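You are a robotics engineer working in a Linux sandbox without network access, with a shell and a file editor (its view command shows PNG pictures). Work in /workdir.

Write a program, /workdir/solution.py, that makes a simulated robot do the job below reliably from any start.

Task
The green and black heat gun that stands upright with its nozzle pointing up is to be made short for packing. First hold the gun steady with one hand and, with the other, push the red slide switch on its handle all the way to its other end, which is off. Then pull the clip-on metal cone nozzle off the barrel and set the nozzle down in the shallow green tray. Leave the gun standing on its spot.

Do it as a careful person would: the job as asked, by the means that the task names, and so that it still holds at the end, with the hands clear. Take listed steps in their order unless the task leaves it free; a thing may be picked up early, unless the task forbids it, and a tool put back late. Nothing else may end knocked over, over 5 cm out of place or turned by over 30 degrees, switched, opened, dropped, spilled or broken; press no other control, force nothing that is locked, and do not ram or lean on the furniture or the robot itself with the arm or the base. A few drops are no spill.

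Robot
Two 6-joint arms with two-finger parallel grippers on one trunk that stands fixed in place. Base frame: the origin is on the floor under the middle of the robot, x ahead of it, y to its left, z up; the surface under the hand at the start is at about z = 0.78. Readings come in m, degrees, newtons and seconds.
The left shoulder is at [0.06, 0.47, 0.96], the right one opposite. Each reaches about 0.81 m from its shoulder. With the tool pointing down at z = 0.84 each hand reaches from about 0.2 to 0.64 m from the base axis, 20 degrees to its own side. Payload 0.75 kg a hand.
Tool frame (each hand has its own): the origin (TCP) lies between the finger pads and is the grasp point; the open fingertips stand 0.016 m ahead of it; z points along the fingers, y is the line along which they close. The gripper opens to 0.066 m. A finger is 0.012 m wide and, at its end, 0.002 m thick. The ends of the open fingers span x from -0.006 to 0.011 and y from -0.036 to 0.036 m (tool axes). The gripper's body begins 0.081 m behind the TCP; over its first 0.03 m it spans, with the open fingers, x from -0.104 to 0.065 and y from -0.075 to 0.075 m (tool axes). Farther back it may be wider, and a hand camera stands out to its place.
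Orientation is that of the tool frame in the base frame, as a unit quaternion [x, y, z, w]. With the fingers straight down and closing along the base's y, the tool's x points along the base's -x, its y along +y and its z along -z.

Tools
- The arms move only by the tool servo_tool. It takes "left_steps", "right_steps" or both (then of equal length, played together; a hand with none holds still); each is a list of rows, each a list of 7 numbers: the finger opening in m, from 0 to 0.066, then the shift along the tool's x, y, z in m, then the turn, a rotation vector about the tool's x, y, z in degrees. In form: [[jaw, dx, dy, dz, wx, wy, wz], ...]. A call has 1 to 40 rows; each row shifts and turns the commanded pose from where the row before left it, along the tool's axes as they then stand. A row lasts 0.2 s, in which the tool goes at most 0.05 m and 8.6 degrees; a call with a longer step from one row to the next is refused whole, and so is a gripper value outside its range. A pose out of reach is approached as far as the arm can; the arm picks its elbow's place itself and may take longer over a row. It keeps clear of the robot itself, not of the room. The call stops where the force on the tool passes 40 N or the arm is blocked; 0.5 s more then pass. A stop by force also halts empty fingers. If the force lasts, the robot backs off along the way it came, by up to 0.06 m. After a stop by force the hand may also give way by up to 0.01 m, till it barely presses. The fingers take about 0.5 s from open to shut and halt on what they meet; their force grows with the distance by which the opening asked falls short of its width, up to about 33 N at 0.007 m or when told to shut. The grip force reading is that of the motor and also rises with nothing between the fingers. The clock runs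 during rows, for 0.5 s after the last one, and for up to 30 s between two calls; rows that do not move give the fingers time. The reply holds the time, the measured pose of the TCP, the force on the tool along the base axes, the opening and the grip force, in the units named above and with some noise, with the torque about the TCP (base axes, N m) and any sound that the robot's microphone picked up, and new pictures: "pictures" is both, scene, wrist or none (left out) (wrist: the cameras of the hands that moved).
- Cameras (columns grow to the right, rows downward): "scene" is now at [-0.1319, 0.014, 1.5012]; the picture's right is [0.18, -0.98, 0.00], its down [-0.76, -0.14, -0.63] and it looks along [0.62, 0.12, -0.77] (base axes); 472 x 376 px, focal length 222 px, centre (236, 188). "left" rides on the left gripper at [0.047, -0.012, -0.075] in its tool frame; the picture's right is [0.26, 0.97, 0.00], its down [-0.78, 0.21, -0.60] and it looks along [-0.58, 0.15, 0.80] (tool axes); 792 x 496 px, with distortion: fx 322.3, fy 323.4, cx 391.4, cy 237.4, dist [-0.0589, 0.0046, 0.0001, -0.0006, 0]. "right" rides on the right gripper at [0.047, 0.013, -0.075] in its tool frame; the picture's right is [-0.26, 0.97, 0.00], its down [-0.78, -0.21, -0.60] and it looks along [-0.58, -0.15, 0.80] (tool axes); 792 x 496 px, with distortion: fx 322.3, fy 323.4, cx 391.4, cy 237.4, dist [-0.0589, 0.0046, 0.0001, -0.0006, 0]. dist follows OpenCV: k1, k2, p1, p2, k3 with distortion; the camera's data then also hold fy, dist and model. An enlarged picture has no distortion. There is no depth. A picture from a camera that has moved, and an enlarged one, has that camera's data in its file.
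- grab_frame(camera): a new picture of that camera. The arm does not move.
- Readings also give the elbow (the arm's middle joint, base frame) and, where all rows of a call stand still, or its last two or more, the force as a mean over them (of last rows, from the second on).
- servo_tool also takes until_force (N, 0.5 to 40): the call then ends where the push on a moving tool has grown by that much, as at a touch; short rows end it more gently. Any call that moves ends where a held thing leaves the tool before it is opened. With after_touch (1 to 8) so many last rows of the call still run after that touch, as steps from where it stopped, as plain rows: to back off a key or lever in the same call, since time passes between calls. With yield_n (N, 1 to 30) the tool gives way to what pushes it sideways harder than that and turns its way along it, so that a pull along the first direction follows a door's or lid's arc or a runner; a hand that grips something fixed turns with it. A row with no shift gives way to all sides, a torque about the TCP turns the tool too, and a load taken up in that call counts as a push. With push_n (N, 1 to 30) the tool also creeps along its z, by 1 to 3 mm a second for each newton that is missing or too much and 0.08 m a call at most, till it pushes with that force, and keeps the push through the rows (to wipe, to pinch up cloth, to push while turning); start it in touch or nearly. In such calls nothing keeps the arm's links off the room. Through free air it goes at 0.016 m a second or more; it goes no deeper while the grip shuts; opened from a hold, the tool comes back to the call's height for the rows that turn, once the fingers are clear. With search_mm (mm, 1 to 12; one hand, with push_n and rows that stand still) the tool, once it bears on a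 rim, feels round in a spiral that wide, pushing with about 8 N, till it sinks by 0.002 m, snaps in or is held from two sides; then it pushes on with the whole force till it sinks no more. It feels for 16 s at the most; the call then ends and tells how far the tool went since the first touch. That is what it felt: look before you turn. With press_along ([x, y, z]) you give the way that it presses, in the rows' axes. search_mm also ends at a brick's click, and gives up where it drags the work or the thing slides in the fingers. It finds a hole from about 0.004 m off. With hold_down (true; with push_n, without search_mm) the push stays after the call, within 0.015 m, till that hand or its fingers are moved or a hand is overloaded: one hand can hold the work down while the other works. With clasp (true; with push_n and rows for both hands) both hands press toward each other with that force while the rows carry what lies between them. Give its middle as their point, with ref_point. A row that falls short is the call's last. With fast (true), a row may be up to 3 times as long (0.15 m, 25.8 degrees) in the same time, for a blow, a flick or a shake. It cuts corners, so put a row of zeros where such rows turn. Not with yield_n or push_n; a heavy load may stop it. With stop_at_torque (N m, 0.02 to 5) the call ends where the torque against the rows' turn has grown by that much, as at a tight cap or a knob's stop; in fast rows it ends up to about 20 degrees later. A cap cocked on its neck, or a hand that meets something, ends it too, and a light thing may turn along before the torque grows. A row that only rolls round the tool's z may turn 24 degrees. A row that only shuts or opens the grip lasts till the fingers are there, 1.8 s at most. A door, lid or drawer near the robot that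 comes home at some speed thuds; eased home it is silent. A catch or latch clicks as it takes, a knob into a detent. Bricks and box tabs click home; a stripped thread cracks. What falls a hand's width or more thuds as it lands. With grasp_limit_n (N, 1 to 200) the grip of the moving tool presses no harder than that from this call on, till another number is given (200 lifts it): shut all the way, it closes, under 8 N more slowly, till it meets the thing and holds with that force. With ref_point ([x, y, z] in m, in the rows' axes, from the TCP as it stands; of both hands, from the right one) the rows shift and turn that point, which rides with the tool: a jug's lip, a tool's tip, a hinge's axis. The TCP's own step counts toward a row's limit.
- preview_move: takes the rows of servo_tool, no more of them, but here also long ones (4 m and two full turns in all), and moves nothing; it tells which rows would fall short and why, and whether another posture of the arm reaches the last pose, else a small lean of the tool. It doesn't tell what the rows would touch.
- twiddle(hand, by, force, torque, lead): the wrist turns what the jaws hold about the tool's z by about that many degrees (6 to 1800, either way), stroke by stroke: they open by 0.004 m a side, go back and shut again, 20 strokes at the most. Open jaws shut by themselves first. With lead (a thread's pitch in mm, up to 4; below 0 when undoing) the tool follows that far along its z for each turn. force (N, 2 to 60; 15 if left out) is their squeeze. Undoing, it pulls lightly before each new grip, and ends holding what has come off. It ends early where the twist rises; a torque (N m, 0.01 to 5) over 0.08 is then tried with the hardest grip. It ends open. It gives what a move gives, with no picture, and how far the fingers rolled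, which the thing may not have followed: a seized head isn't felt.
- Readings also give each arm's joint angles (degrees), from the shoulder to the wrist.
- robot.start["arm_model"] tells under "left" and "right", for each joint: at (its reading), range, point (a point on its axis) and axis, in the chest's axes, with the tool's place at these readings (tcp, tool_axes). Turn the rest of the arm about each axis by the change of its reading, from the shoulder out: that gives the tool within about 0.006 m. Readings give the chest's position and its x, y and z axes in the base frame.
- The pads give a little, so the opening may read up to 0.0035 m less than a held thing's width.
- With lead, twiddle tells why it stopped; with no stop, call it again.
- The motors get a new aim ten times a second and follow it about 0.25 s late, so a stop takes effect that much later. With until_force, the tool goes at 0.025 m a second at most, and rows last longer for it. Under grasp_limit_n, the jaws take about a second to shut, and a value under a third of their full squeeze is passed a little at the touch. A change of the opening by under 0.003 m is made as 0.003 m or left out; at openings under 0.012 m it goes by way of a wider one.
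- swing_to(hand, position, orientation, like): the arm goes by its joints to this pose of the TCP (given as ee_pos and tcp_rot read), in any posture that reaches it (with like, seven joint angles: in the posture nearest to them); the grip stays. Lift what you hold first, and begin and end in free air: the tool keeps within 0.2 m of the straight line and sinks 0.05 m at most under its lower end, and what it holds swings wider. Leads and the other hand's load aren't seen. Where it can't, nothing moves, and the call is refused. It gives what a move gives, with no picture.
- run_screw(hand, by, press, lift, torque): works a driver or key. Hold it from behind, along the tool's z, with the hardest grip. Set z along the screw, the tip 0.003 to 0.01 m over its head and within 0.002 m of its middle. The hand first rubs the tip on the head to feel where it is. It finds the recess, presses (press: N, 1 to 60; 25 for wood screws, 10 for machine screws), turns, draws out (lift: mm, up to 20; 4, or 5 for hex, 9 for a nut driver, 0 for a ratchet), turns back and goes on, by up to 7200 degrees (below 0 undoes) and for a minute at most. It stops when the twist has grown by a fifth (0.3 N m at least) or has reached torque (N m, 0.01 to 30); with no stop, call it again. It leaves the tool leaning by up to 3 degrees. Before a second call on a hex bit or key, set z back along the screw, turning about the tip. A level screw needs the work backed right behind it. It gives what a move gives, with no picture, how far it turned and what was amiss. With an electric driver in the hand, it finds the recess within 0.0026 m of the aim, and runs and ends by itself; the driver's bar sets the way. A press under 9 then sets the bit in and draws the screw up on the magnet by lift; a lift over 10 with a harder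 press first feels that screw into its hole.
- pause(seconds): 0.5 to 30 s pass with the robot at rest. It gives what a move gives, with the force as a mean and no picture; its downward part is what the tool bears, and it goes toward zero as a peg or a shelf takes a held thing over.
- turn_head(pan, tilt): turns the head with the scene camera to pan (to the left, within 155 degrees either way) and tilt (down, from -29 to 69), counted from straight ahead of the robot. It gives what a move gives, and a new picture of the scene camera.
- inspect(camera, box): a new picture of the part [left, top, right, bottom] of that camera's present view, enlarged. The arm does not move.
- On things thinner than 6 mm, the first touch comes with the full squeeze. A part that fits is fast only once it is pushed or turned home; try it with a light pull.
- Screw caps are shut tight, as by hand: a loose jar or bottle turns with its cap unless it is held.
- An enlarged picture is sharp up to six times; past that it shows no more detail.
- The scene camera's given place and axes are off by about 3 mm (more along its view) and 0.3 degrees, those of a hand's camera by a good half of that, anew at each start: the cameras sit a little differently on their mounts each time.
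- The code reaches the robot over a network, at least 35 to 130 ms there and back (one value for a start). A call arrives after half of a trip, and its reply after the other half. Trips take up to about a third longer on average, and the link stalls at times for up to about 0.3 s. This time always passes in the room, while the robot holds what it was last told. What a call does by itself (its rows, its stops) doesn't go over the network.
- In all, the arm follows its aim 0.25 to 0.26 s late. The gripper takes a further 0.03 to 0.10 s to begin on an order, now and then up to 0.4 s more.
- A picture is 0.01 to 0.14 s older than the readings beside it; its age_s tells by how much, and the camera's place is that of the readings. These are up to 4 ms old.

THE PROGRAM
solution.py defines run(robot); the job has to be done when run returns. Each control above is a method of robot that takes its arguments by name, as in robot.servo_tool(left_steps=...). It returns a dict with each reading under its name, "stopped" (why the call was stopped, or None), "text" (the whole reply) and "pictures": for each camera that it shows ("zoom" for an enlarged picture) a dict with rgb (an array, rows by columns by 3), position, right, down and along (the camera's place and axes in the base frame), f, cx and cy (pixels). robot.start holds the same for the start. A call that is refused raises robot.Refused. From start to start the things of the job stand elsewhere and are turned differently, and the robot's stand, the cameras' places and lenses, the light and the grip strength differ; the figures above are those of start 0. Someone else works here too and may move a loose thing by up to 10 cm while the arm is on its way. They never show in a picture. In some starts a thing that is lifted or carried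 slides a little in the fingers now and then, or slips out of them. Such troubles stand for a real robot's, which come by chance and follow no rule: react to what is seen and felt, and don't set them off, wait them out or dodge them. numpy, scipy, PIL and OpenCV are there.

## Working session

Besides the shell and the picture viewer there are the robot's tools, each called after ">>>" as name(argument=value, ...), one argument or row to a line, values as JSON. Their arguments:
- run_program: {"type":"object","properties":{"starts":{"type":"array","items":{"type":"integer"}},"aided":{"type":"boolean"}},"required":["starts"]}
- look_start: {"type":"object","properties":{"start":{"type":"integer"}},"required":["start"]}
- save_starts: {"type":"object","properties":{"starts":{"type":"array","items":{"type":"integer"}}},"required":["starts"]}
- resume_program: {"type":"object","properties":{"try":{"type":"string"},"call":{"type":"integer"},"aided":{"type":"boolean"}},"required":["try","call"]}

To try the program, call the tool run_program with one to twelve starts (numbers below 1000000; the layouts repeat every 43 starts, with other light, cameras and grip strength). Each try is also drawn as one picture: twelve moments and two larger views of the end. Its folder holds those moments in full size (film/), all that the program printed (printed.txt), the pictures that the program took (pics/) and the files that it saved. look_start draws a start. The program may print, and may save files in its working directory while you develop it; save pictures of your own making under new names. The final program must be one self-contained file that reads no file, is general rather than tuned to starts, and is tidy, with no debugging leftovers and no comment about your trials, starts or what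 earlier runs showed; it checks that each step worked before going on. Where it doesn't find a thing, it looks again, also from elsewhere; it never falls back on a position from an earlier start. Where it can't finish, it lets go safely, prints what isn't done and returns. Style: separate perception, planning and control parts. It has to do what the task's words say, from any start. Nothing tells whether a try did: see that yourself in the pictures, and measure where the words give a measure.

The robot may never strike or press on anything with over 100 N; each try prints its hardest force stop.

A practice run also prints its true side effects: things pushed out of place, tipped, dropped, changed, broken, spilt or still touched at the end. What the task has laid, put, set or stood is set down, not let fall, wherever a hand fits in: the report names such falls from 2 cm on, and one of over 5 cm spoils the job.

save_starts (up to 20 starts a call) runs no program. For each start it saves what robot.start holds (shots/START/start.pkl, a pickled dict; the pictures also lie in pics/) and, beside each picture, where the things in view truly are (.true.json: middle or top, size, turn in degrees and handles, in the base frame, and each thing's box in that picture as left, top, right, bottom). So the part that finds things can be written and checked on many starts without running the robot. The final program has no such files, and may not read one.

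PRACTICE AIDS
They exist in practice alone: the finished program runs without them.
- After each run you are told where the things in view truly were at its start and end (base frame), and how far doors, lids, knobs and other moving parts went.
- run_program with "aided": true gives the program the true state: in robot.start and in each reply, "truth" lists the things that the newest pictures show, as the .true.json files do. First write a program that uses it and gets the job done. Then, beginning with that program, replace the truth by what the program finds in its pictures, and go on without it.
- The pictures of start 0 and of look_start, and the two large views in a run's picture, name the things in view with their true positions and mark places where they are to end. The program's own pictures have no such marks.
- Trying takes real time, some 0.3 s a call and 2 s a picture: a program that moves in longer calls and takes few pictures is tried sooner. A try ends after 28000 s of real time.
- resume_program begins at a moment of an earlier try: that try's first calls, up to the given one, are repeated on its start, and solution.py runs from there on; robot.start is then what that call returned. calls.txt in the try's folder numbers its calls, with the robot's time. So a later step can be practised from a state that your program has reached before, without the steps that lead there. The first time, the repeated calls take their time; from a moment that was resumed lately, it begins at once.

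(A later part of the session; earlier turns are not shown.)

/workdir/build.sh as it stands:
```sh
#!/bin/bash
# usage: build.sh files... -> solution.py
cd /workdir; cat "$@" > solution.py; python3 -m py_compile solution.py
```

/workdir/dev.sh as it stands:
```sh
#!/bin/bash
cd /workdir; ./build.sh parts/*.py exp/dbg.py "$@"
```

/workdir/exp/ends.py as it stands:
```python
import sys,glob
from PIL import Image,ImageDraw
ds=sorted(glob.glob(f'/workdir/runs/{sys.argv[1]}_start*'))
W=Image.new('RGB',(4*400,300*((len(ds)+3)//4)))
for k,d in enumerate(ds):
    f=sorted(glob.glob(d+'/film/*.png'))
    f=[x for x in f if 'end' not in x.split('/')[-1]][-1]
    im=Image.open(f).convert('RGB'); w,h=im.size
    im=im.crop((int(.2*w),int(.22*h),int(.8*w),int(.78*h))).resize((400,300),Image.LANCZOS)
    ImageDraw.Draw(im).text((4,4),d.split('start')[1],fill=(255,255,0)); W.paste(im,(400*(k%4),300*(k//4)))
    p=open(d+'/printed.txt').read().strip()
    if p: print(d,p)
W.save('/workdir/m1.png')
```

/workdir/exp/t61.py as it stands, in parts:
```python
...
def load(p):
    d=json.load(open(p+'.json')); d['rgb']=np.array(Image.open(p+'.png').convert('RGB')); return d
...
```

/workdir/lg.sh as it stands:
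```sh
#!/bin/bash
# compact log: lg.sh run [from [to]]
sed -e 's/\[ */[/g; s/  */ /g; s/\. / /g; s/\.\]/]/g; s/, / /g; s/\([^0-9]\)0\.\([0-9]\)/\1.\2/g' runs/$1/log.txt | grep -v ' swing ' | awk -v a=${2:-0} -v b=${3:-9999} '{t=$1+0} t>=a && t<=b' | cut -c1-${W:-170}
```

View /workdir/m1.png

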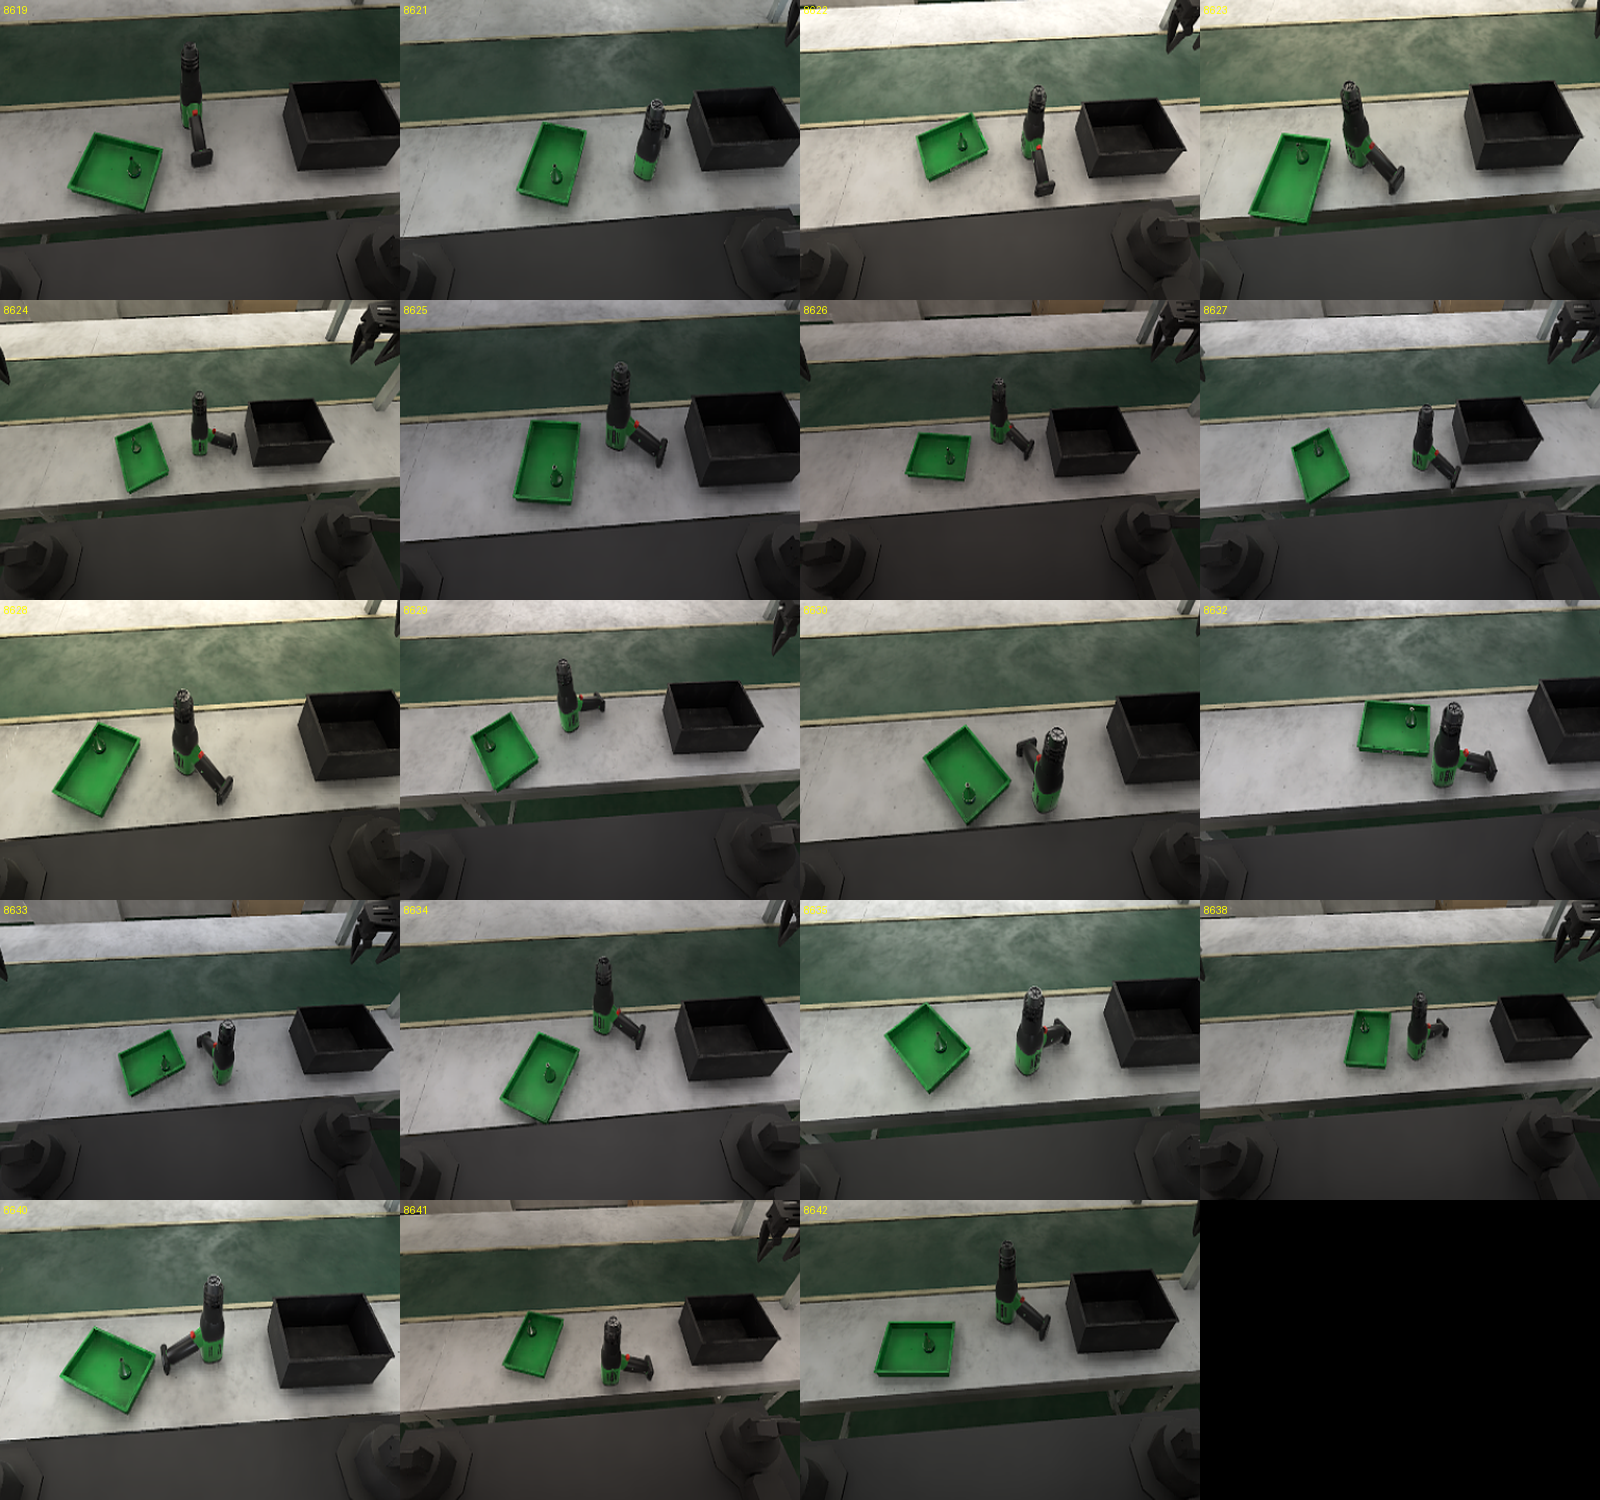

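```bash
cd /workdir && for r in 065_start8603 065_start8604 065_start8608 068_start8640; do echo $r; grep turn_head runs/$r/calls.txt | tr '\n' ';'; echo; ls runs/$r/pics/*.png | sed 's/.*\///; s/.png//; s/_scene/S/; s/_zoom/z/; s/_left/L/; s/_right/R/' | tr '\n' ' '; echo; done; python3 - <<'EOF'
import glob
from PIL import Image,ImageDraw
rs=['065_start8603','065_start8604','065_start8608','068_start8640']
W=Image.new('RGB',(6*300,8*210))
for j,r in enumerate(rs):
    for k,f in enumerate(sorted(glob.glob(f'runs/{r}/film/*.png'))):
        im=Image.open(f).convert('RGB'); w,h=im.size
        im=im.crop((int(.2*w),int(.22*h),int(.8*w),int(.75*h))).resize((300,210),Image.LANCZOS)
        ImageDraw.Draw(im).text((4,4),r[-4:]+' '+f.split('_')[-1][:-4],fill=(255,255,0)); W.paste(im,(300*(k%6),210*(2*j+k//6)))
W.save('m1.png')
EOF
```

```text
065_start8603
3 5.5 s turn_head;127 138.2 s turn_head;129 141.0 s turn_head;164 179.7 s turn_head;166 182.4 s turn_head;223 255.1 s turn_head;229 265.9 s turn_head;
000L 000R 000S 003S 004z 005R 008S 009z 011S 012z 013R 015R 017R 020R 022R 028R 034R 036R 038z 039L 044L 048L 050L 053L 055L 057L 062L 064L 066L 069L 071L 073L 075L 078L 080L 082L 084L 087L 090L 093L 096L 099L 101L 103L 108L 114L 120L 135L 150S 151z 152S 153z 154z 155z 156z 157z 158z 161L 163S 164z 166S 167z 168L 170L 172L 175L 180L 182L 184L 190S 191z 192S 193z 194z 197L 198z 199z 201z 202L 204S 205z 206L 208L 210L 212L 214L 216L 220L 225S 226L 246L 254S 255z 256z 257z 258z 259z 260S 261z 
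065_start8604
3 5.3 s turn_head;143 144.8 s turn_head;232 236.0 s turn_head;238 246.4 s turn_head;
000L 000R 000S 003S 004z 005L 008S 009z 011S 012z 013L 015L 017L 020L 022L 028L 030L 032z 033R 037R 041R 043R 048R 051R 054R 059R 061R 064R 066R 068R 070R 073R 075R 077R 079R 083R 095R 097S 098z 100S 101z 102R 104R 108R 110R 113R 119R 121R 124z 125L 127L 129L 132L 136L 138L 144L 149L 165S 166z 167R 169S 170z 172S 173z 175S 176z 177R 179R 181R 183R 189R 192R 194R 196z 197L 200L 202L 204L 209L 215L 219L 222L 233L 236S 237L 249L 261S 262z 263z 264z 265z 266z 267S 268z 
065_start8608
3 3.5 s turn_head;52 60.5 s turn_head;236 240.9 s turn_head;242 250.6 s turn_head;294 304.8 s turn_head;296 307.4 s turn_head;341 352.9 s turn_head;
000L 000R 000S 003S 004z 005R 008S 009z 011S 012z 014S 015z 016R 018R 020R 024R 026R 032R 034R 036z 060S 061z 062R 065S 066z 068S 069z 070R 072R 074R 080R 086R 092R 094R 096z 097L 102L 106L 108L 114L 118L 122L 124L 126L 128L 131L 133L 135L 137L 139L 142L 144L 146L 148L 153L 165L 167S 168z 170S 171z 172L 174L 176L 178L 184L 187L 189L 191L 193z 194R 197R 199R 201R 204R 207R 213R 216R 218R 233R 242S 243R 257R 264S 265z 266z 267z 268z 269z 270S 271z 272R 274S 275z 277S 278z 280S 281z 282R 284R 286R 291R 294R 300R 302R 304z 325S 326z 327S 328z 329R 331S 332z 334S 335z 337S 338z 339R 341R 343R 347R 350R 355R 357R 359z 374S 375z 
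068_start8640
3 5.4 s turn_head;116 117.9 s turn_head;211 223.0 s turn_head;217 232.2 s turn_head;
000L 000R 000S 003S 004z 005R 008S 009z 016S 017z 019S 020z 021R 023R 025R 028R 030R 035R 037R 039z 040L 043L 046L 049L 051L 053L 057L 059L 061L 063L 066L 068L 070L 072L 075L 077L 079L 081L 085L 088L 090L 092L 096L 101L 107L 113L 119L 125L 136S 137z 138R 140S 141z 147S 148z 150S 151z 152R 154R 156R 162R 167R 171R 173R 175z 176L 178L 181L 183L 185L 187L 189L 193L 207L 210S 211L 229L 242S 243z 244z 245z 246z 247z 248S 249z 
```

View /workdir/m1.png

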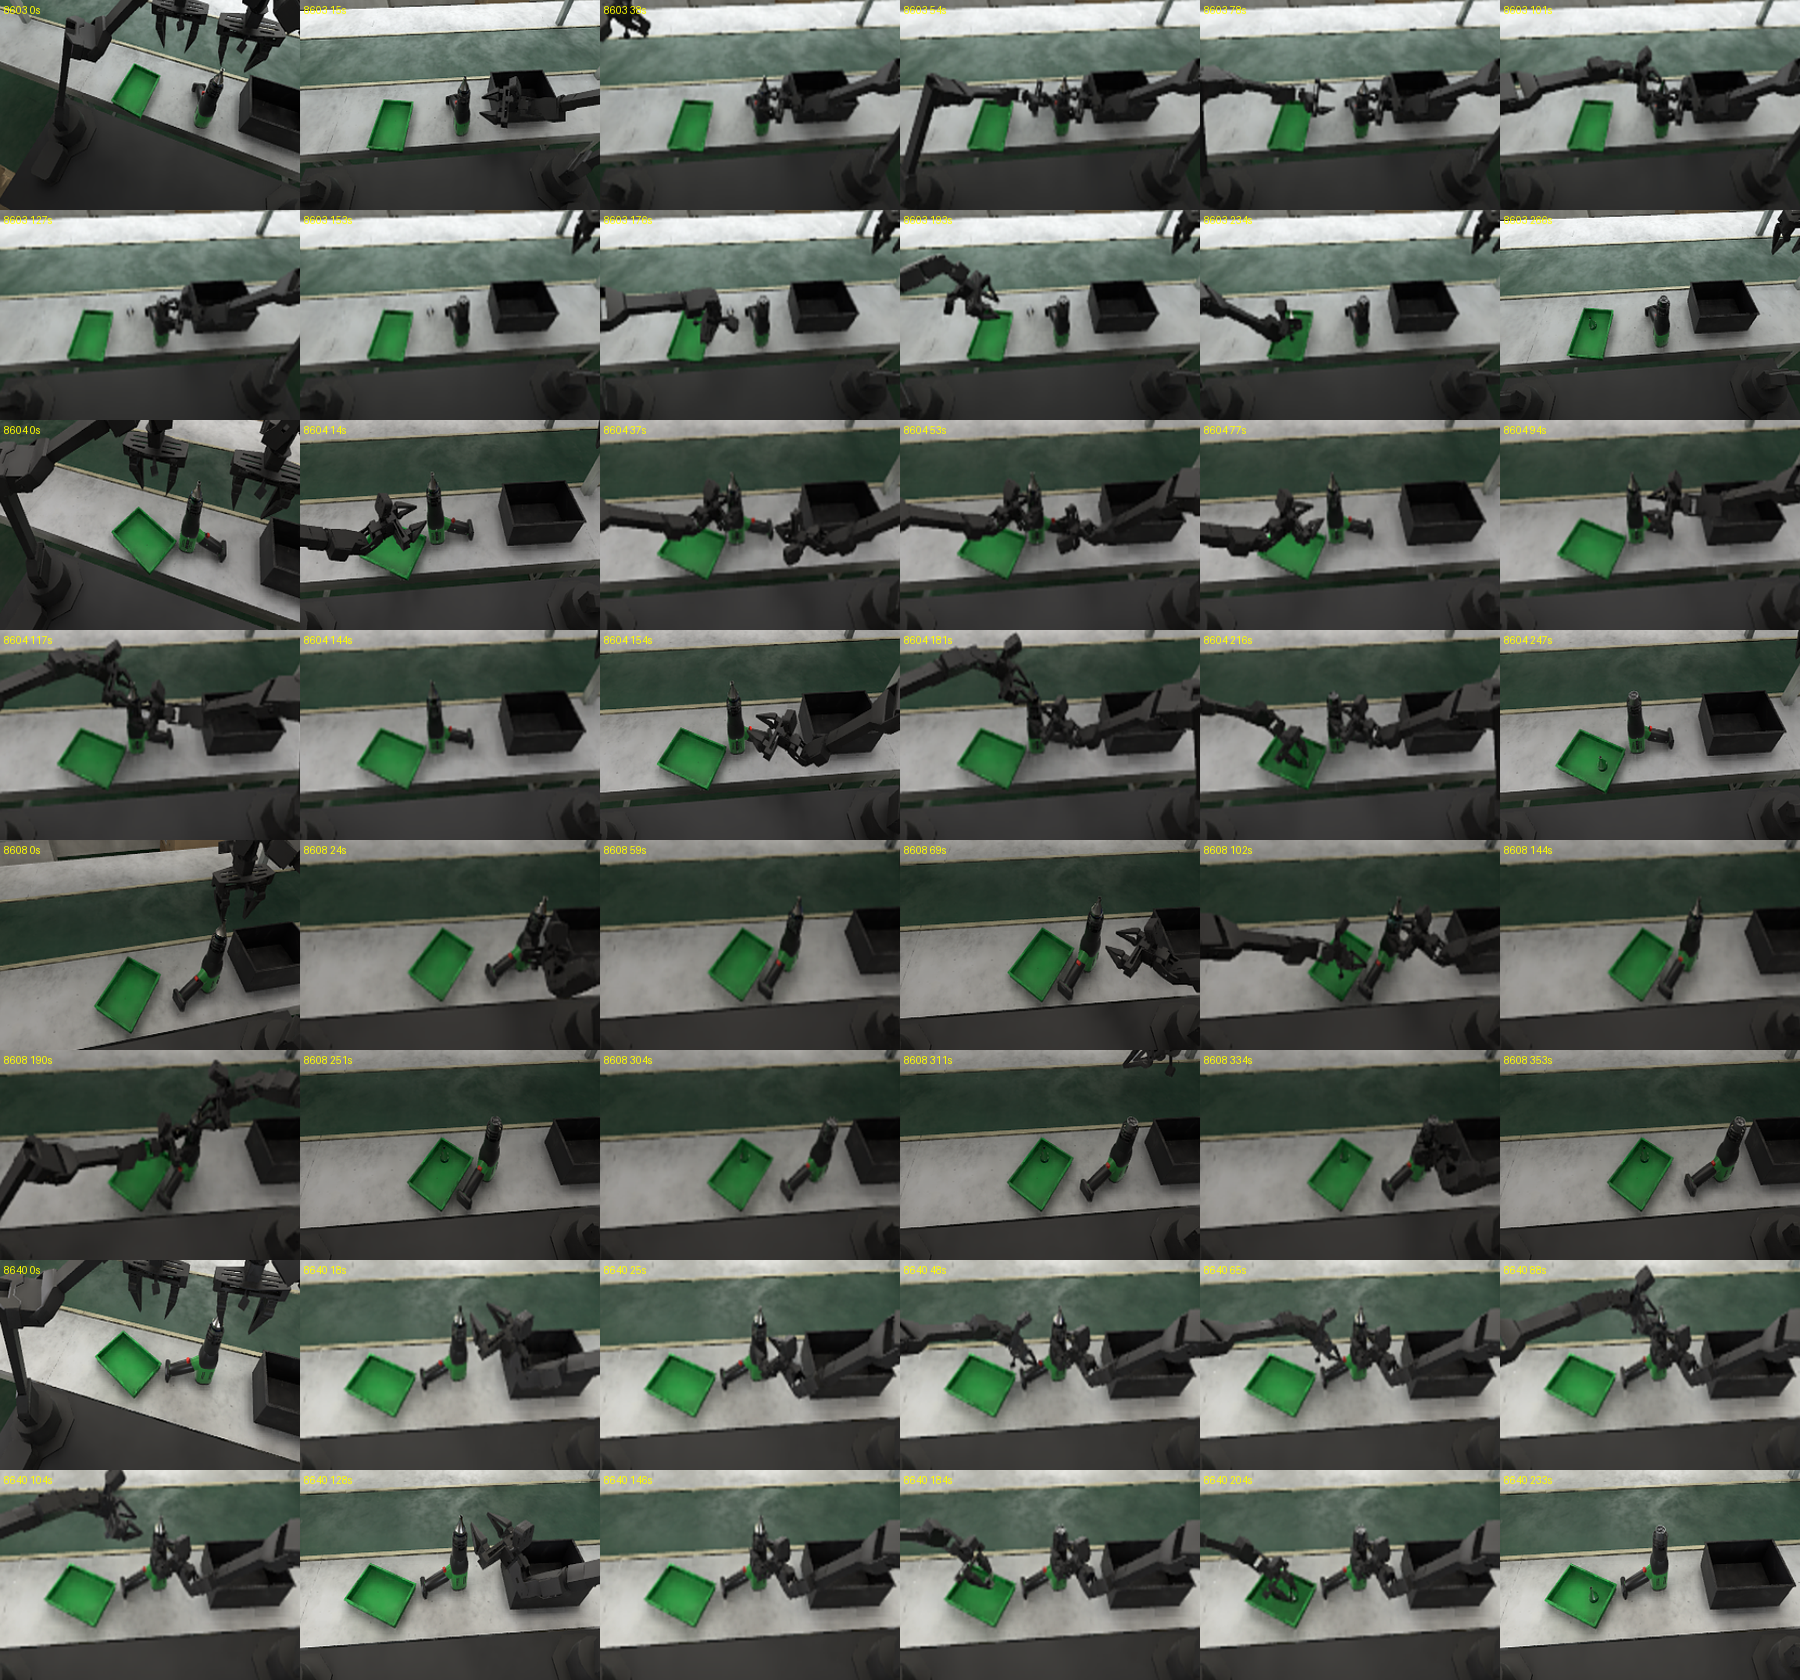

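```bash
cd /workdir && python3 - <<'EOF'
from PIL import Image,ImageDraw
fs=[('065_start8604',n) for n in ('136','138','149')]+[('068_start8640',n) for n in ('096','107','125')]+[('065_start8603',n) for n in ('114','120','135')]
W=Image.new('RGB',(3*594,3*372))
for k,(r,n) in enumerate(fs):
    im=Image.open(f'runs/{r}/pics/{n}_left.png').convert('RGB').resize((594,372),Image.LANCZOS).point(lambda v:255*(v/255)**0.7)
    ImageDraw.Draw(im).text((4,4),r[-4:]+' '+n,fill=(255,255,0)); W.paste(im,(594*(k%3),372*(k//3)))
W.save('m1.png')
import json,numpy as np
for r,ns in (('065_start8604',(127,129,132,136,138,144,149)),('068_start8640',(92,96,101,107,113,119,125))):
    print(r,[np.round(json.load(open(f'runs/{r}/pics/{n:03d}_left.json'))['position'],4).tolist() for n in ns])
EOF
sed -n '95,127p' runs/065_start8603/calls.txt | tr '\n' ';'
```

```text
065_start8604 [[0.4117, 0.1999, 1.094], [0.4132, 0.198, 1.0856], [0.4092, 0.1645, 1.0705], [0.4086, 0.1475, 1.059], [0.4063, 0.135, 1.0502], [0.4045, 0.1188, 1.0387], [0.4043, 0.1198, 1.0384]]
068_start8640 [[0.3471, 0.0877, 1.0848], [0.3615, 0.056, 1.0713], [0.3674, 0.0377, 1.0567], [0.3711, 0.0232, 1.0513], [0.3754, 0.009, 1.0366], [0.3734, 0.0092, 1.0393], [0.3738, 0.0106, 1.0344]]
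95 93.5 s servo_tool;96 94.6 s servo_tool;97 95.7 s servo_tool;98 96.8 s servo_tool;99 96.9 s grab_frame;100 98.0 s servo_tool;101 99.2 s servo_tool;102 100.3 s servo_tool;103 101.3 s servo_tool;104 101.5 s grab_frame;105 103.0 s servo_tool;106 104.1 s servo_tool;107 105.6 s servo_tool;108 107.1 s servo_tool;109 108.1 s servo_tool;110 109.6 s servo_tool;111 111.1 s servo_tool;112 112.3 s swing_to;113 113.2 s swing_to;114 114.2 s servo_tool;115 115.3 s servo_tool;116 118.4 s servo_tool;117 118.6 s grab_frame;118 122.0 s swing_to;119 123.3 s swing_to;120 124.0 s swing_to;121 126.9 s swing_to;122 127.8 s swing_to;123 129.3 s servo_tool;124 132.2 s servo_tool;125 134.9 s swing_to;126 137.1 s swing_to;127 138.2 s turn_head;
```

View /workdir/m1.png

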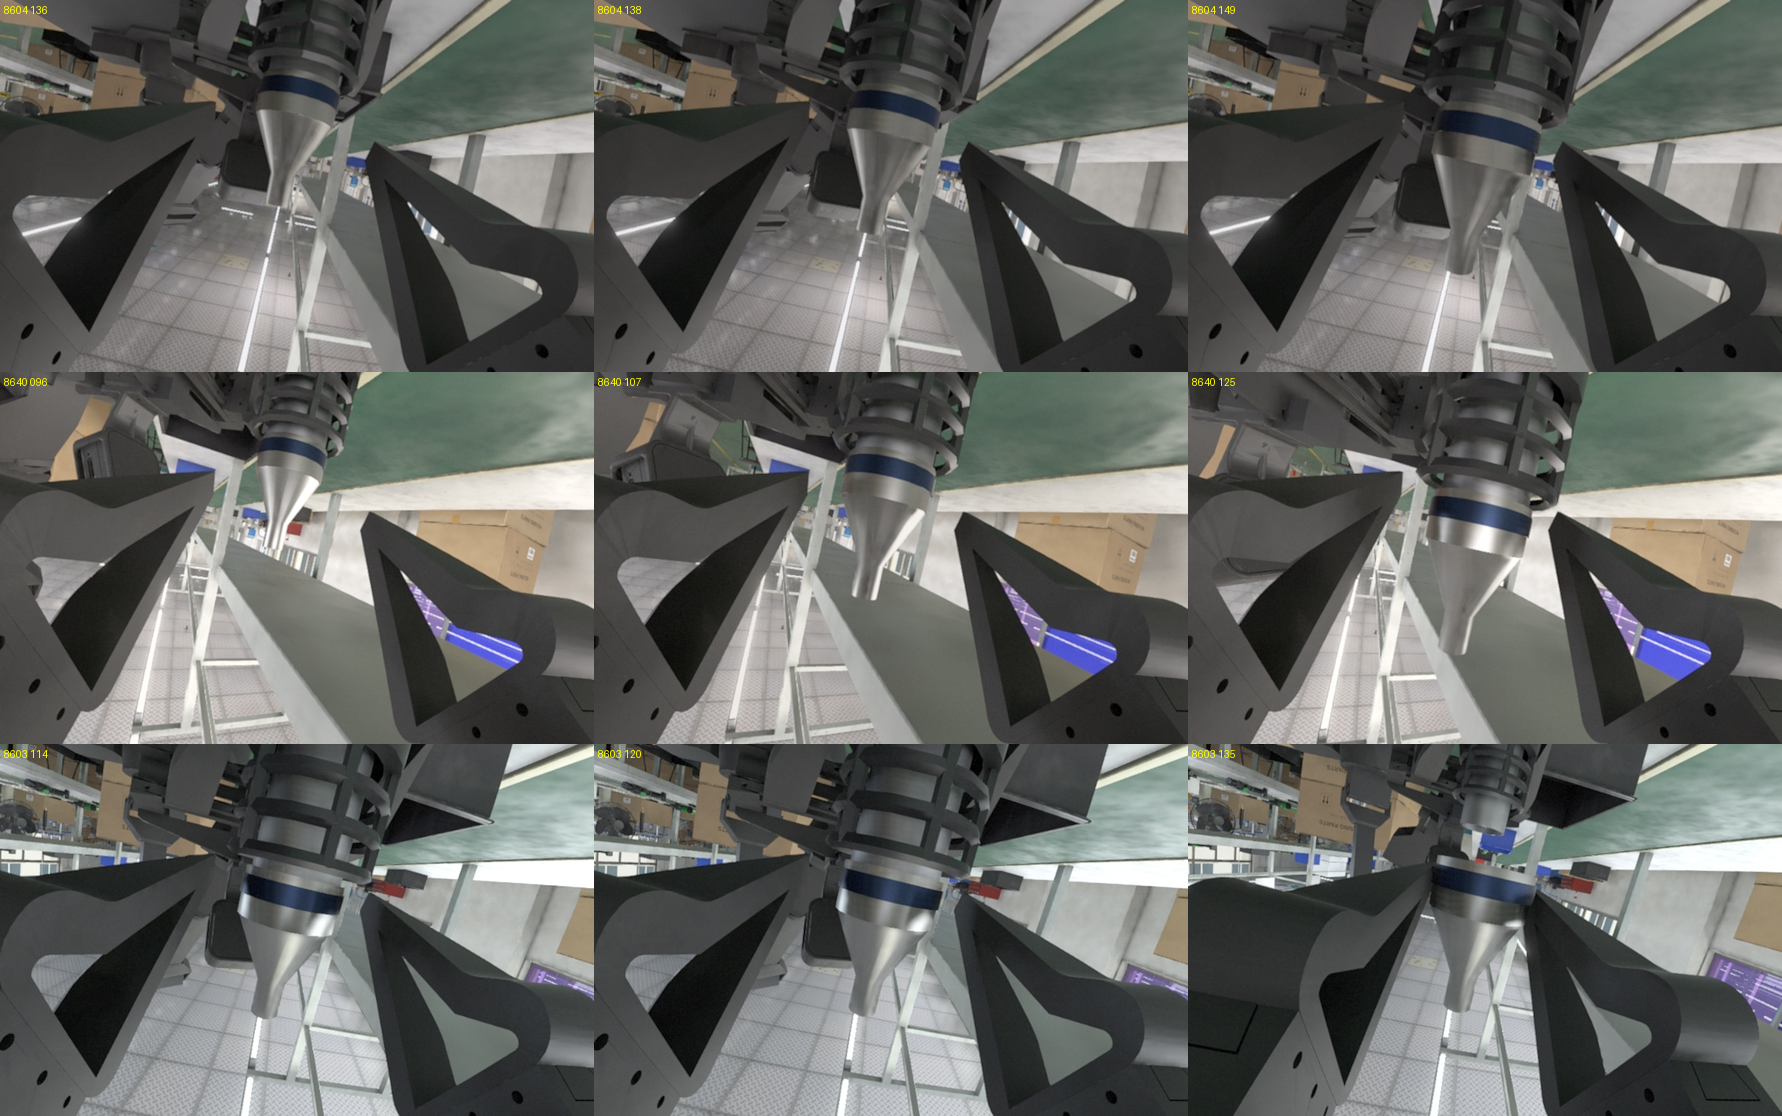

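```bash
cd /workdir; ./dev.sh
```

```text
(no output)
```

>>> run_program(
  starts=[8603,8604,8640],
  aided=true,
)

```text
start 8603: the program ran to its end; ended at 328 s after 292 calls; force stops 0; side effects: none; picture: runs/069_start8603/film.png
truly, at the start (base frame, m): standing heat gun middle [0.389, -0.08, 0.906], turned 105.0 degrees; standing heat gun switch middle [0.399, -0.077, 0.868], slid to 0.016 (shut 0.0, open 0.016); clip-on cone nozzle middle [0.326, -0.096, 1.046], turned 105.0 degrees; passed tray top [0.366, 0.271, 0.784], turned -8.0 degrees; passed tray middle [0.366, 0.271, 0.795], turned -8.0 degrees
truly, at the end (base frame, m): standing heat gun middle [0.384, -0.081, 0.906], turned 105.0 degrees; clip-on cone nozzle middle [0.358, 0.309, 0.814], turned -169.0 degrees; passed tray top [0.365, 0.278, 0.784], turned -7.0 degrees; parts tray middle [0.44, -0.434, 0.84], turned 89.0 degrees
truly, parts that move: standing heat gun switch slides from 0 (shut) to 16 (open) mm: 16 at the start, -0 to 16 on the way, 0 at the end
trouble: the left arm was stopped: stopped (left hand): the held thing left the tool; the commanded pose is now the measured one

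start 8604: the program ran to its end; ended at 184 s after 178 calls; force stops 0; side effects: none; picture: runs/069_start8604/film.png
truly, at the start (base frame, m): standing heat gun middle [0.404, -0.045, 0.906], turned 3.0 degrees; standing heat gun switch middle [0.405, -0.056, 0.868], slid to 0.016 (shut 0.0, open 0.016); clip-on cone nozzle middle [0.401, 0.02, 1.046], turned 3.0 degrees; passed tray top [0.363, 0.216, 0.784], turned -116.0 degrees; passed tray middle [0.363, 0.216, 0.795], turned -116.0 degrees
truly, at the end (base frame, m): standing heat gun middle [0.405, -0.046, 0.906], turned 2.0 degrees; standing heat gun switch middle [0.405, -0.042, 0.874], slid to 0.0 (shut 0.0, open 0.016); clip-on cone nozzle middle [0.328, 0.172, 0.814], turned -41.0 degrees; passed tray top [0.355, 0.219, 0.784], turned -117.0 degrees; parts tray middle [0.44, -0.45, 0.84], turned 89.0 degrees
truly, parts that move: standing heat gun switch slides from 0 (shut) to 16 (open) mm: 16 at the start, -0 to 16 on the way, 0 at the end

start 8640: the program ran to its end; ended at 167 s after 155 calls; force stops 0; side effects: none; picture: runs/069_start8640/film.png
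truly, at the start (base frame, m): standing heat gun middle [0.4, -0.009, 0.906], turned -168.0 degrees; clip-on cone nozzle middle [0.413, -0.073, 1.046], turned -168.0 degrees; passed tray top [0.382, 0.261, 0.784], turned 63.0 degrees; passed tray middle [0.382, 0.261, 0.795], turned 63.0 degrees
truly, at the end (base frame, m): standing heat gun middle [0.402, -0.011, 0.906], turned -169.0 degrees; standing heat gun switch middle [0.403, -0.015, 0.874], slid to 0.0 (shut 0.0, open 0.016); clip-on cone nozzle middle [0.365, 0.207, 0.814], turned 151.0 degrees; passed tray top [0.383, 0.258, 0.784], turned 64.0 degrees; parts tray middle [0.39, -0.435, 0.84], turned 89.0 degrees
truly, parts that move: standing heat gun switch slides from 0 (shut) to 16 (open) mm: 16 at the start, -0 to 16 on the way, 0 at the end
```

```bash
cd /workdir && cp solution_065.py solution.py; python3 rep.py 069
```

```text
069_start8603 ongun:0.63 L0.3 R0.9 c4 c6 p18/F8 R0.2 L0.3 pop16 t5/0 <147.3 STOP stopped (left hand): the held thing left the tool; the commanded pose is now the measured > [147.3 the left arm was stopped: stopped (left hand): the] ongun:0.37 PICK L8.0 t107/109 t59/60 T t57/59 t25/38? t38/38 t37/37 t37/36 PICK L4.7 t108/108 t32/33 T t17/17 end327.8
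069_start8604 ongun:0.73 L0.0 R0.0 c9 c9 p17/F12 R0.2 L0.2 pop10 t3/0 t14/16 T t2/3 end183.6
069_start8640 ongun:0.65 R0.6 L0.1 c3 c5 p18/F8 L0.7 pop t0/1 t15/12 T t5/2 end166.7
```

```bash
cd /workdir && cmp solution.py solution_065.py && echo "solution.py = final build"; python3 exp/lint.py; grep -nE "open\(|pickle|truth|import (os|sys|json|time)|print\(" solution.py; W=170 ./lg.sh 069_start8603 125 150 | grep -v ' ov [0-9]* [lr] ' | tail -20
```

```text
solution.py = final build
1909 lines; functions without docstring: ['run', '__init__', '__init__', 'views_from_hands']
1900:        print(f'Not done: the switch is not off and the nozzle was left on ({trouble}).')
1904:            print(f'Not done: the nozzle is not in the tray ({trouble}).')
1908:            print(f'Not done: {undone} ({trouble}).')
126.2 grip left .0 .0394 33.2 g[.384 -.081 .906] y105.0 t0 sw.0 n[.321 -.098 1.047] t0
127.5 press right [-0 -0 -10] z .9658 [1 0 10] .0578 g[.384 -.081 .906] y105.0 t0 sw.0 n[.321 -.098 1.047] t0
129.0 press left [0 0 10] z 1.0293 [2 0 -10] .0394 g[.385 -.081 .906] y105.0 t0 sw.0 n[.323 -.098 1.048] t2
130.4 press left [0 0 12] z 1.0308 [-1 4 -13] .0394 g[.385 -.082 .906] y105.0 t0 sw.0 n[.323 -.099 1.049] t2
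131.5 press right [-0 -0 -14] z .9659 [3 1 11] .0578 g[.385 -.082 .906] y105.0 t0 sw.0 n[.323 -.099 1.049] t2
133.0 press left [0 0 14] z 1.0324 [-4 8 -16] .0391 g[.385 -.082 .906] y105.0 t0 sw.0 n[.324 -.099 1.05] t3
134.4 ! 135 servo_tool None pop
134.4 press left [0 0 16] z 1.0596 [0 1 -9] .0388 g[.384 -.081 .906] y105.0 t0 sw.0 n[.325 -.099 1.077] t6
135.6 relax left z 1.0608 [-1 1 -7] .0388 g[.384 -.081 .906] y105.0 t0 sw.0 n[.324 -.097 1.078] t3
136.5 relax right z .9659 [-2 -3 -3] .0578 g[.384 -.081 .906] y105.0 t0 sw.0 n[.324 -.097 1.079] t2
137.5 press right [-0 -0 -5] z .9658 [-1 -2 6] .0578 g[.384 -.081 .906] y105.0 t0 sw.0 n[.324 -.097 1.079] t2
141.9 lay_nozzle call 140
141.9 held ov 45 .60 115 tilt 5 [6.3 -.2 2 ] z 1.0767 g[.384 -.081 .906] y105.0 t0 sw.0 n[.328 .003 1.096] t0
141.9 laying 1.6 1.6(az19 p40 r0) q[46 26 129 88 -44 -33] [-.0522 -.0263 .0208]
147.3 ! 143 swing_to stopped (left hand): the held thing left the tool; the commanded pose is now the measured one thud
147.3 TROUBLE the left arm was stopped: stopped (left hand): the held thing left the tool; the commanded pose is now the measured one g[.384 -.081 .906] y105.0 t0 sw.0 n[
147.3 clear_hands call 143
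```

>>> run_program(
  starts=[41021,52387,63544,74910,86253,197468,308115,419777,530642,641309],
)

```text
start 41021: the program ran to its end; ended at 186 s after 181 calls; force stops 0; side effects: none; picture: runs/070_start41021/film.png
truly, at the start (base frame, m): standing heat gun middle [0.505, -0.14, 0.906], turned -32.0 degrees; standing heat gun switch middle [0.499, -0.149, 0.868], slid to 0.016 (shut 0.0, open 0.016); clip-on cone nozzle middle [0.539, -0.085, 1.046], turned -32.0 degrees; passed tray top [0.443, 0.247, 0.784], turned 86.0 degrees; passed tray middle [0.443, 0.247, 0.795], turned 86.0 degrees
truly, at the end (base frame, m): standing heat gun middle [0.507, -0.139, 0.906], turned -31.0 degrees; standing heat gun switch middle [0.509, -0.136, 0.874], slid to 0.0 (shut 0.0, open 0.016); clip-on cone nozzle middle [0.44, 0.208, 0.814], turned -68.0 degrees; passed tray top [0.441, 0.248, 0.784], turned 85.0 degrees; parts tray middle [0.49, -0.468, 0.84], turned 89.0 degrees
truly, parts that move: standing heat gun switch slides from 0 (shut) to 16 (open) mm: 16 at the start, -0 to 16 on the way, 0 at the end

start 52387: the program ran to its end; ended at 168 s after 166 calls; force stops 0; side effects: none; picture: runs/070_start52387/film.png
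truly, at the start (base frame, m): standing heat gun middle [0.346, -0.108, 0.906], turned 92.0 degrees; standing heat gun switch middle [0.357, -0.107, 0.868], slid to 0.016 (shut 0.0, open 0.016); clip-on cone nozzle middle [0.281, -0.11, 1.046], turned 92.0 degrees; passed tray top [0.37, 0.303, 0.784], turned 114.0 degrees; passed tray middle [0.37, 0.303, 0.795], turned 114.0 degrees
truly, at the end (base frame, m): standing heat gun middle [0.344, -0.105, 0.906], turned 93.0 degrees; clip-on cone nozzle middle [0.382, 0.249, 0.814], turned 117.0 degrees; passed tray top [0.372, 0.297, 0.784], turned 114.0 degrees; parts tray middle [0.39, -0.527, 0.84], turned 89.0 degrees
truly, parts that move: standing heat gun switch slides from 0 (shut) to 16 (open) mm: 16 at the start, -0 to 16 on the way, 0 at the end

start 63544: the program ran to its end; ended at 205 s after 195 calls; force stops 0; side effects: none; picture: runs/070_start63544/film.png
truly, at the start (base frame, m): standing heat gun middle [0.375, -0.105, 0.906], turned 113.0 degrees; clip-on cone nozzle middle [0.315, -0.13, 1.046], turned 113.0 degrees; passed tray top [0.387, 0.168, 0.784], turned -66.0 degrees
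truly, at the end (base frame, m): standing heat gun middle [0.374, -0.105, 0.906], turned 113.0 degrees; standing heat gun switch middle [0.371, -0.107, 0.874], slid to 0.0 (shut 0.0, open 0.016); clip-on cone nozzle middle [0.383, 0.142, 0.814], turned -146.0 degrees; passed tray top [0.389, 0.166, 0.784], turned -66.0 degrees; parts tray middle [0.39, -0.634, 0.84], turned 89.0 degrees
truly, parts that move: standing heat gun switch slides from 0 (shut) to 16 (open) mm: 16 at the start, -0 to 16 on the way, 0 at the end

start 74910: the program ran to its end; ended at 167 s after 165 calls; force stops 0; side effects: none; picture: runs/070_start74910/film.png
truly, at the start (base frame, m): standing heat gun middle [0.404, -0.045, 0.906], turned 3.0 degrees; standing heat gun switch middle [0.405, -0.056, 0.868], slid to 0.016 (shut 0.0, open 0.016); clip-on cone nozzle middle [0.401, 0.02, 1.046], turned 3.0 degrees; passed tray top [0.363, 0.216, 0.784], turned -116.0 degrees; passed tray middle [0.363, 0.216, 0.795], turned -116.0 degrees
truly, at the end (base frame, m): standing heat gun middle [0.407, -0.046, 0.906], turned 2.0 degrees; standing heat gun switch middle [0.407, -0.042, 0.874], slid to 0.0 (shut 0.0, open 0.016); clip-on cone nozzle middle [0.334, 0.178, 0.814], turned -39.0 degrees; passed tray top [0.355, 0.221, 0.784], turned -116.0 degrees; parts tray middle [0.44, -0.45, 0.84], turned 89.0 degrees; tied cord bundle middle [0.689, -0.592, 1.335], turned 80.0 degrees
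truly, parts that move: standing heat gun switch slides from 0 (shut) to 16 (open) mm: 16 at the start, -0 to 16 on the way, 0 at the end

start 86253: the program ran to its end; ended at 192 s after 176 calls; force stops 0; side effects: none; picture: runs/070_start86253/film.png
truly, at the start (base frame, m): standing heat gun middle [0.445, -0.168, 0.906], turned 33.0 degrees; standing heat gun switch middle [0.451, -0.177, 0.868], slid to 0.016 (shut 0.0, open 0.016); clip-on cone nozzle middle [0.41, -0.114, 1.046], turned 33.0 degrees; passed tray top [0.484, 0.09, 0.784], turned 172.0 degrees
truly, at the end (base frame, m): standing heat gun middle [0.449, -0.168, 0.906], turned 33.0 degrees; standing heat gun switch middle [0.447, -0.164, 0.874], slid to 0.0 (shut 0.0, open 0.016); clip-on cone nozzle middle [0.53, 0.113, 0.814], turned 128.0 degrees; passed tray top [0.481, 0.091, 0.784], turned 172.0 degrees
truly, parts that move: standing heat gun switch slides from 0 (shut) to 16 (open) mm: 16 at the start, -0 to 16 on the way, 0 at the end

start 197468: the program ran to its end; ended at 255 s after 236 calls; force stops 0; side effects: none; picture: runs/070_start197468/film.png
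truly, at the start (base frame, m): standing heat gun middle [0.395, -0.225, 0.906], turned -176.0 degrees; standing heat gun switch middle [0.395, -0.214, 0.868], slid to 0.016 (shut 0.0, open 0.016); clip-on cone nozzle middle [0.4, -0.29, 1.046], turned -176.0 degrees; passed tray top [0.423, 0.177, 0.784], turned -83.0 degrees
truly, at the end (base frame, m): standing heat gun middle [0.399, -0.228, 0.906], turned -176.0 degrees; standing heat gun switch middle [0.399, -0.232, 0.874], slid to 0.0 (shut 0.0, open 0.016); clip-on cone nozzle middle [0.409, 0.13, 0.814], turned 168.0 degrees; passed tray top [0.423, 0.178, 0.784], turned -83.0 degrees; parts tray middle [0.39, -0.611, 0.84], turned 89.0 degrees
truly, parts that move: standing heat gun switch slides from 0 (shut) to 16 (open) mm: 16 at the start, -0 to 16 on the way, 0 at the end

start 308115: the program ran to its end; ended at 328 s after 300 calls; force stops 0; side effects: none; picture: runs/070_start308115/film.png
truly, at the start (base frame, m): standing heat gun middle [0.328, -0.318, 0.906], turned -45.0 degrees; standing heat gun switch middle [0.321, -0.326, 0.868], slid to 0.016 (shut 0.0, open 0.016); clip-on cone nozzle middle [0.374, -0.272, 1.046], turned -45.0 degrees; passed tray top [0.366, 0.03, 0.784], turned 120.0 degrees; parts tray middle [0.39, -0.666, 0.84], turned 89.0 degrees
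truly, at the end (base frame, m): standing heat gun middle [0.328, -0.319, 0.906], turned -45.0 degrees; standing heat gun switch middle [0.331, -0.316, 0.874], slid to 0.0 (shut 0.0, open 0.016); clip-on cone nozzle middle [0.346, 0.075, 0.814], turned -58.0 degrees; passed tray top [0.367, 0.033, 0.784], turned 120.0 degrees; parts tray middle [0.39, -0.666, 0.84], turned 89.0 degrees
truly, parts that move: standing heat gun switch slides from 0 (shut) to 16 (open) mm: 16 at the start, -0 to 16 on the way, 0 at the end

start 419777: the program ran to its end; ended at 152 s after 145 calls; force stops 0; side effects: none; picture: runs/070_start419777/film.png
truly, at the start (base frame, m): standing heat gun middle [0.417, -0.046, 0.906], turned -49.0 degrees; standing heat gun switch middle [0.409, -0.053, 0.868], slid to 0.016 (shut 0.0, open 0.016); clip-on cone nozzle middle [0.466, -0.004, 1.046], turned -49.0 degrees; passed tray top [0.334, 0.227, 0.784], turned 13.0 degrees; passed tray middle [0.334, 0.227, 0.795], turned 13.0 degrees
truly, at the end (base frame, m): standing heat gun middle [0.415, -0.049, 0.906], turned -48.0 degrees; standing heat gun switch middle [0.418, -0.047, 0.874], slid to 0.0 (shut 0.0, open 0.016); clip-on cone nozzle middle [0.397, 0.224, 0.814], turned 29.0 degrees; passed tray top [0.337, 0.227, 0.784], turned 13.0 degrees; parts tray middle [0.39, -0.516, 0.84], turned 89.0 degrees
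truly, parts that move: standing heat gun switch slides from 0 (shut) to 16 (open) mm: 16 at the start, -0 to 16 on the way, 0 at the end

start 530642: the program ran to its end; ended at 158 s after 165 calls; force stops 0; side effects: none; picture: runs/070_start530642/film.png
truly, at the start (base frame, m): standing heat gun middle [0.343, -0.182, 0.906], turned -81.0 degrees; standing heat gun switch middle [0.332, -0.183, 0.868], slid to 0.016 (shut 0.0, open 0.016); clip-on cone nozzle middle [0.407, -0.172, 1.046], turned -81.0 degrees; passed tray top [0.445, 0.141, 0.784], turned -68.0 degrees
truly, at the end (base frame, m): standing heat gun middle [0.343, -0.183, 0.906], turned -81.0 degrees; standing heat gun switch middle [0.346, -0.182, 0.874], slid to 0.0 (shut 0.0, open 0.016); clip-on cone nozzle middle [0.442, 0.096, 0.814], turned -90.0 degrees; passed tray top [0.446, 0.143, 0.784], turned -68.0 degrees; parts tray middle [0.39, -0.528, 0.84], turned 89.0 degrees
truly, parts that move: standing heat gun switch slides from 0 (shut) to 16 (open) mm: 16 at the start, -0 to 16 on the way, 0 at the end

start 641309: the program ran to its end; ended at 146 s after 144 calls; force stops 0; side effects: none; picture: runs/070_start641309/film.png
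truly, at the start (base frame, m): standing heat gun middle [0.397, -0.114, 0.906], turned 109.0 degrees; clip-on cone nozzle middle [0.336, -0.135, 1.046], turned 109.0 degrees; passed tray top [0.387, 0.164, 0.784], turned -177.0 degrees
truly, at the end (base frame, m): standing heat gun middle [0.398, -0.115, 0.906], turned 108.0 degrees; standing heat gun switch middle [0.394, -0.117, 0.874], slid to 0.0 (shut 0.0, open 0.016); clip-on cone nozzle middle [0.427, 0.167, 0.814], turned -133.0 degrees; passed tray top [0.389, 0.162, 0.784], turned -177.0 degrees; parts tray middle [0.44, -0.516, 0.84], turned 89.0 degrees
truly, parts that move: standing heat gun switch slides from 0 (shut) to 16 (open) mm: 16 at the start, -0 to 16 on the way, 0 at the end
```

```bash
cd /workdir && cmp solution.py solution_065.py && echo same; for d in runs/070_start*; do echo -n "${d##*start}:$(grep -c turn_head $d/calls.txt) "; done; echo; python3 exp/ends.py 070
```

```text
same
197468:5 308115:6 41021:3 419777:3 52387:3 530642:3 63544:5 641309:3 74910:3 86253:3 
```

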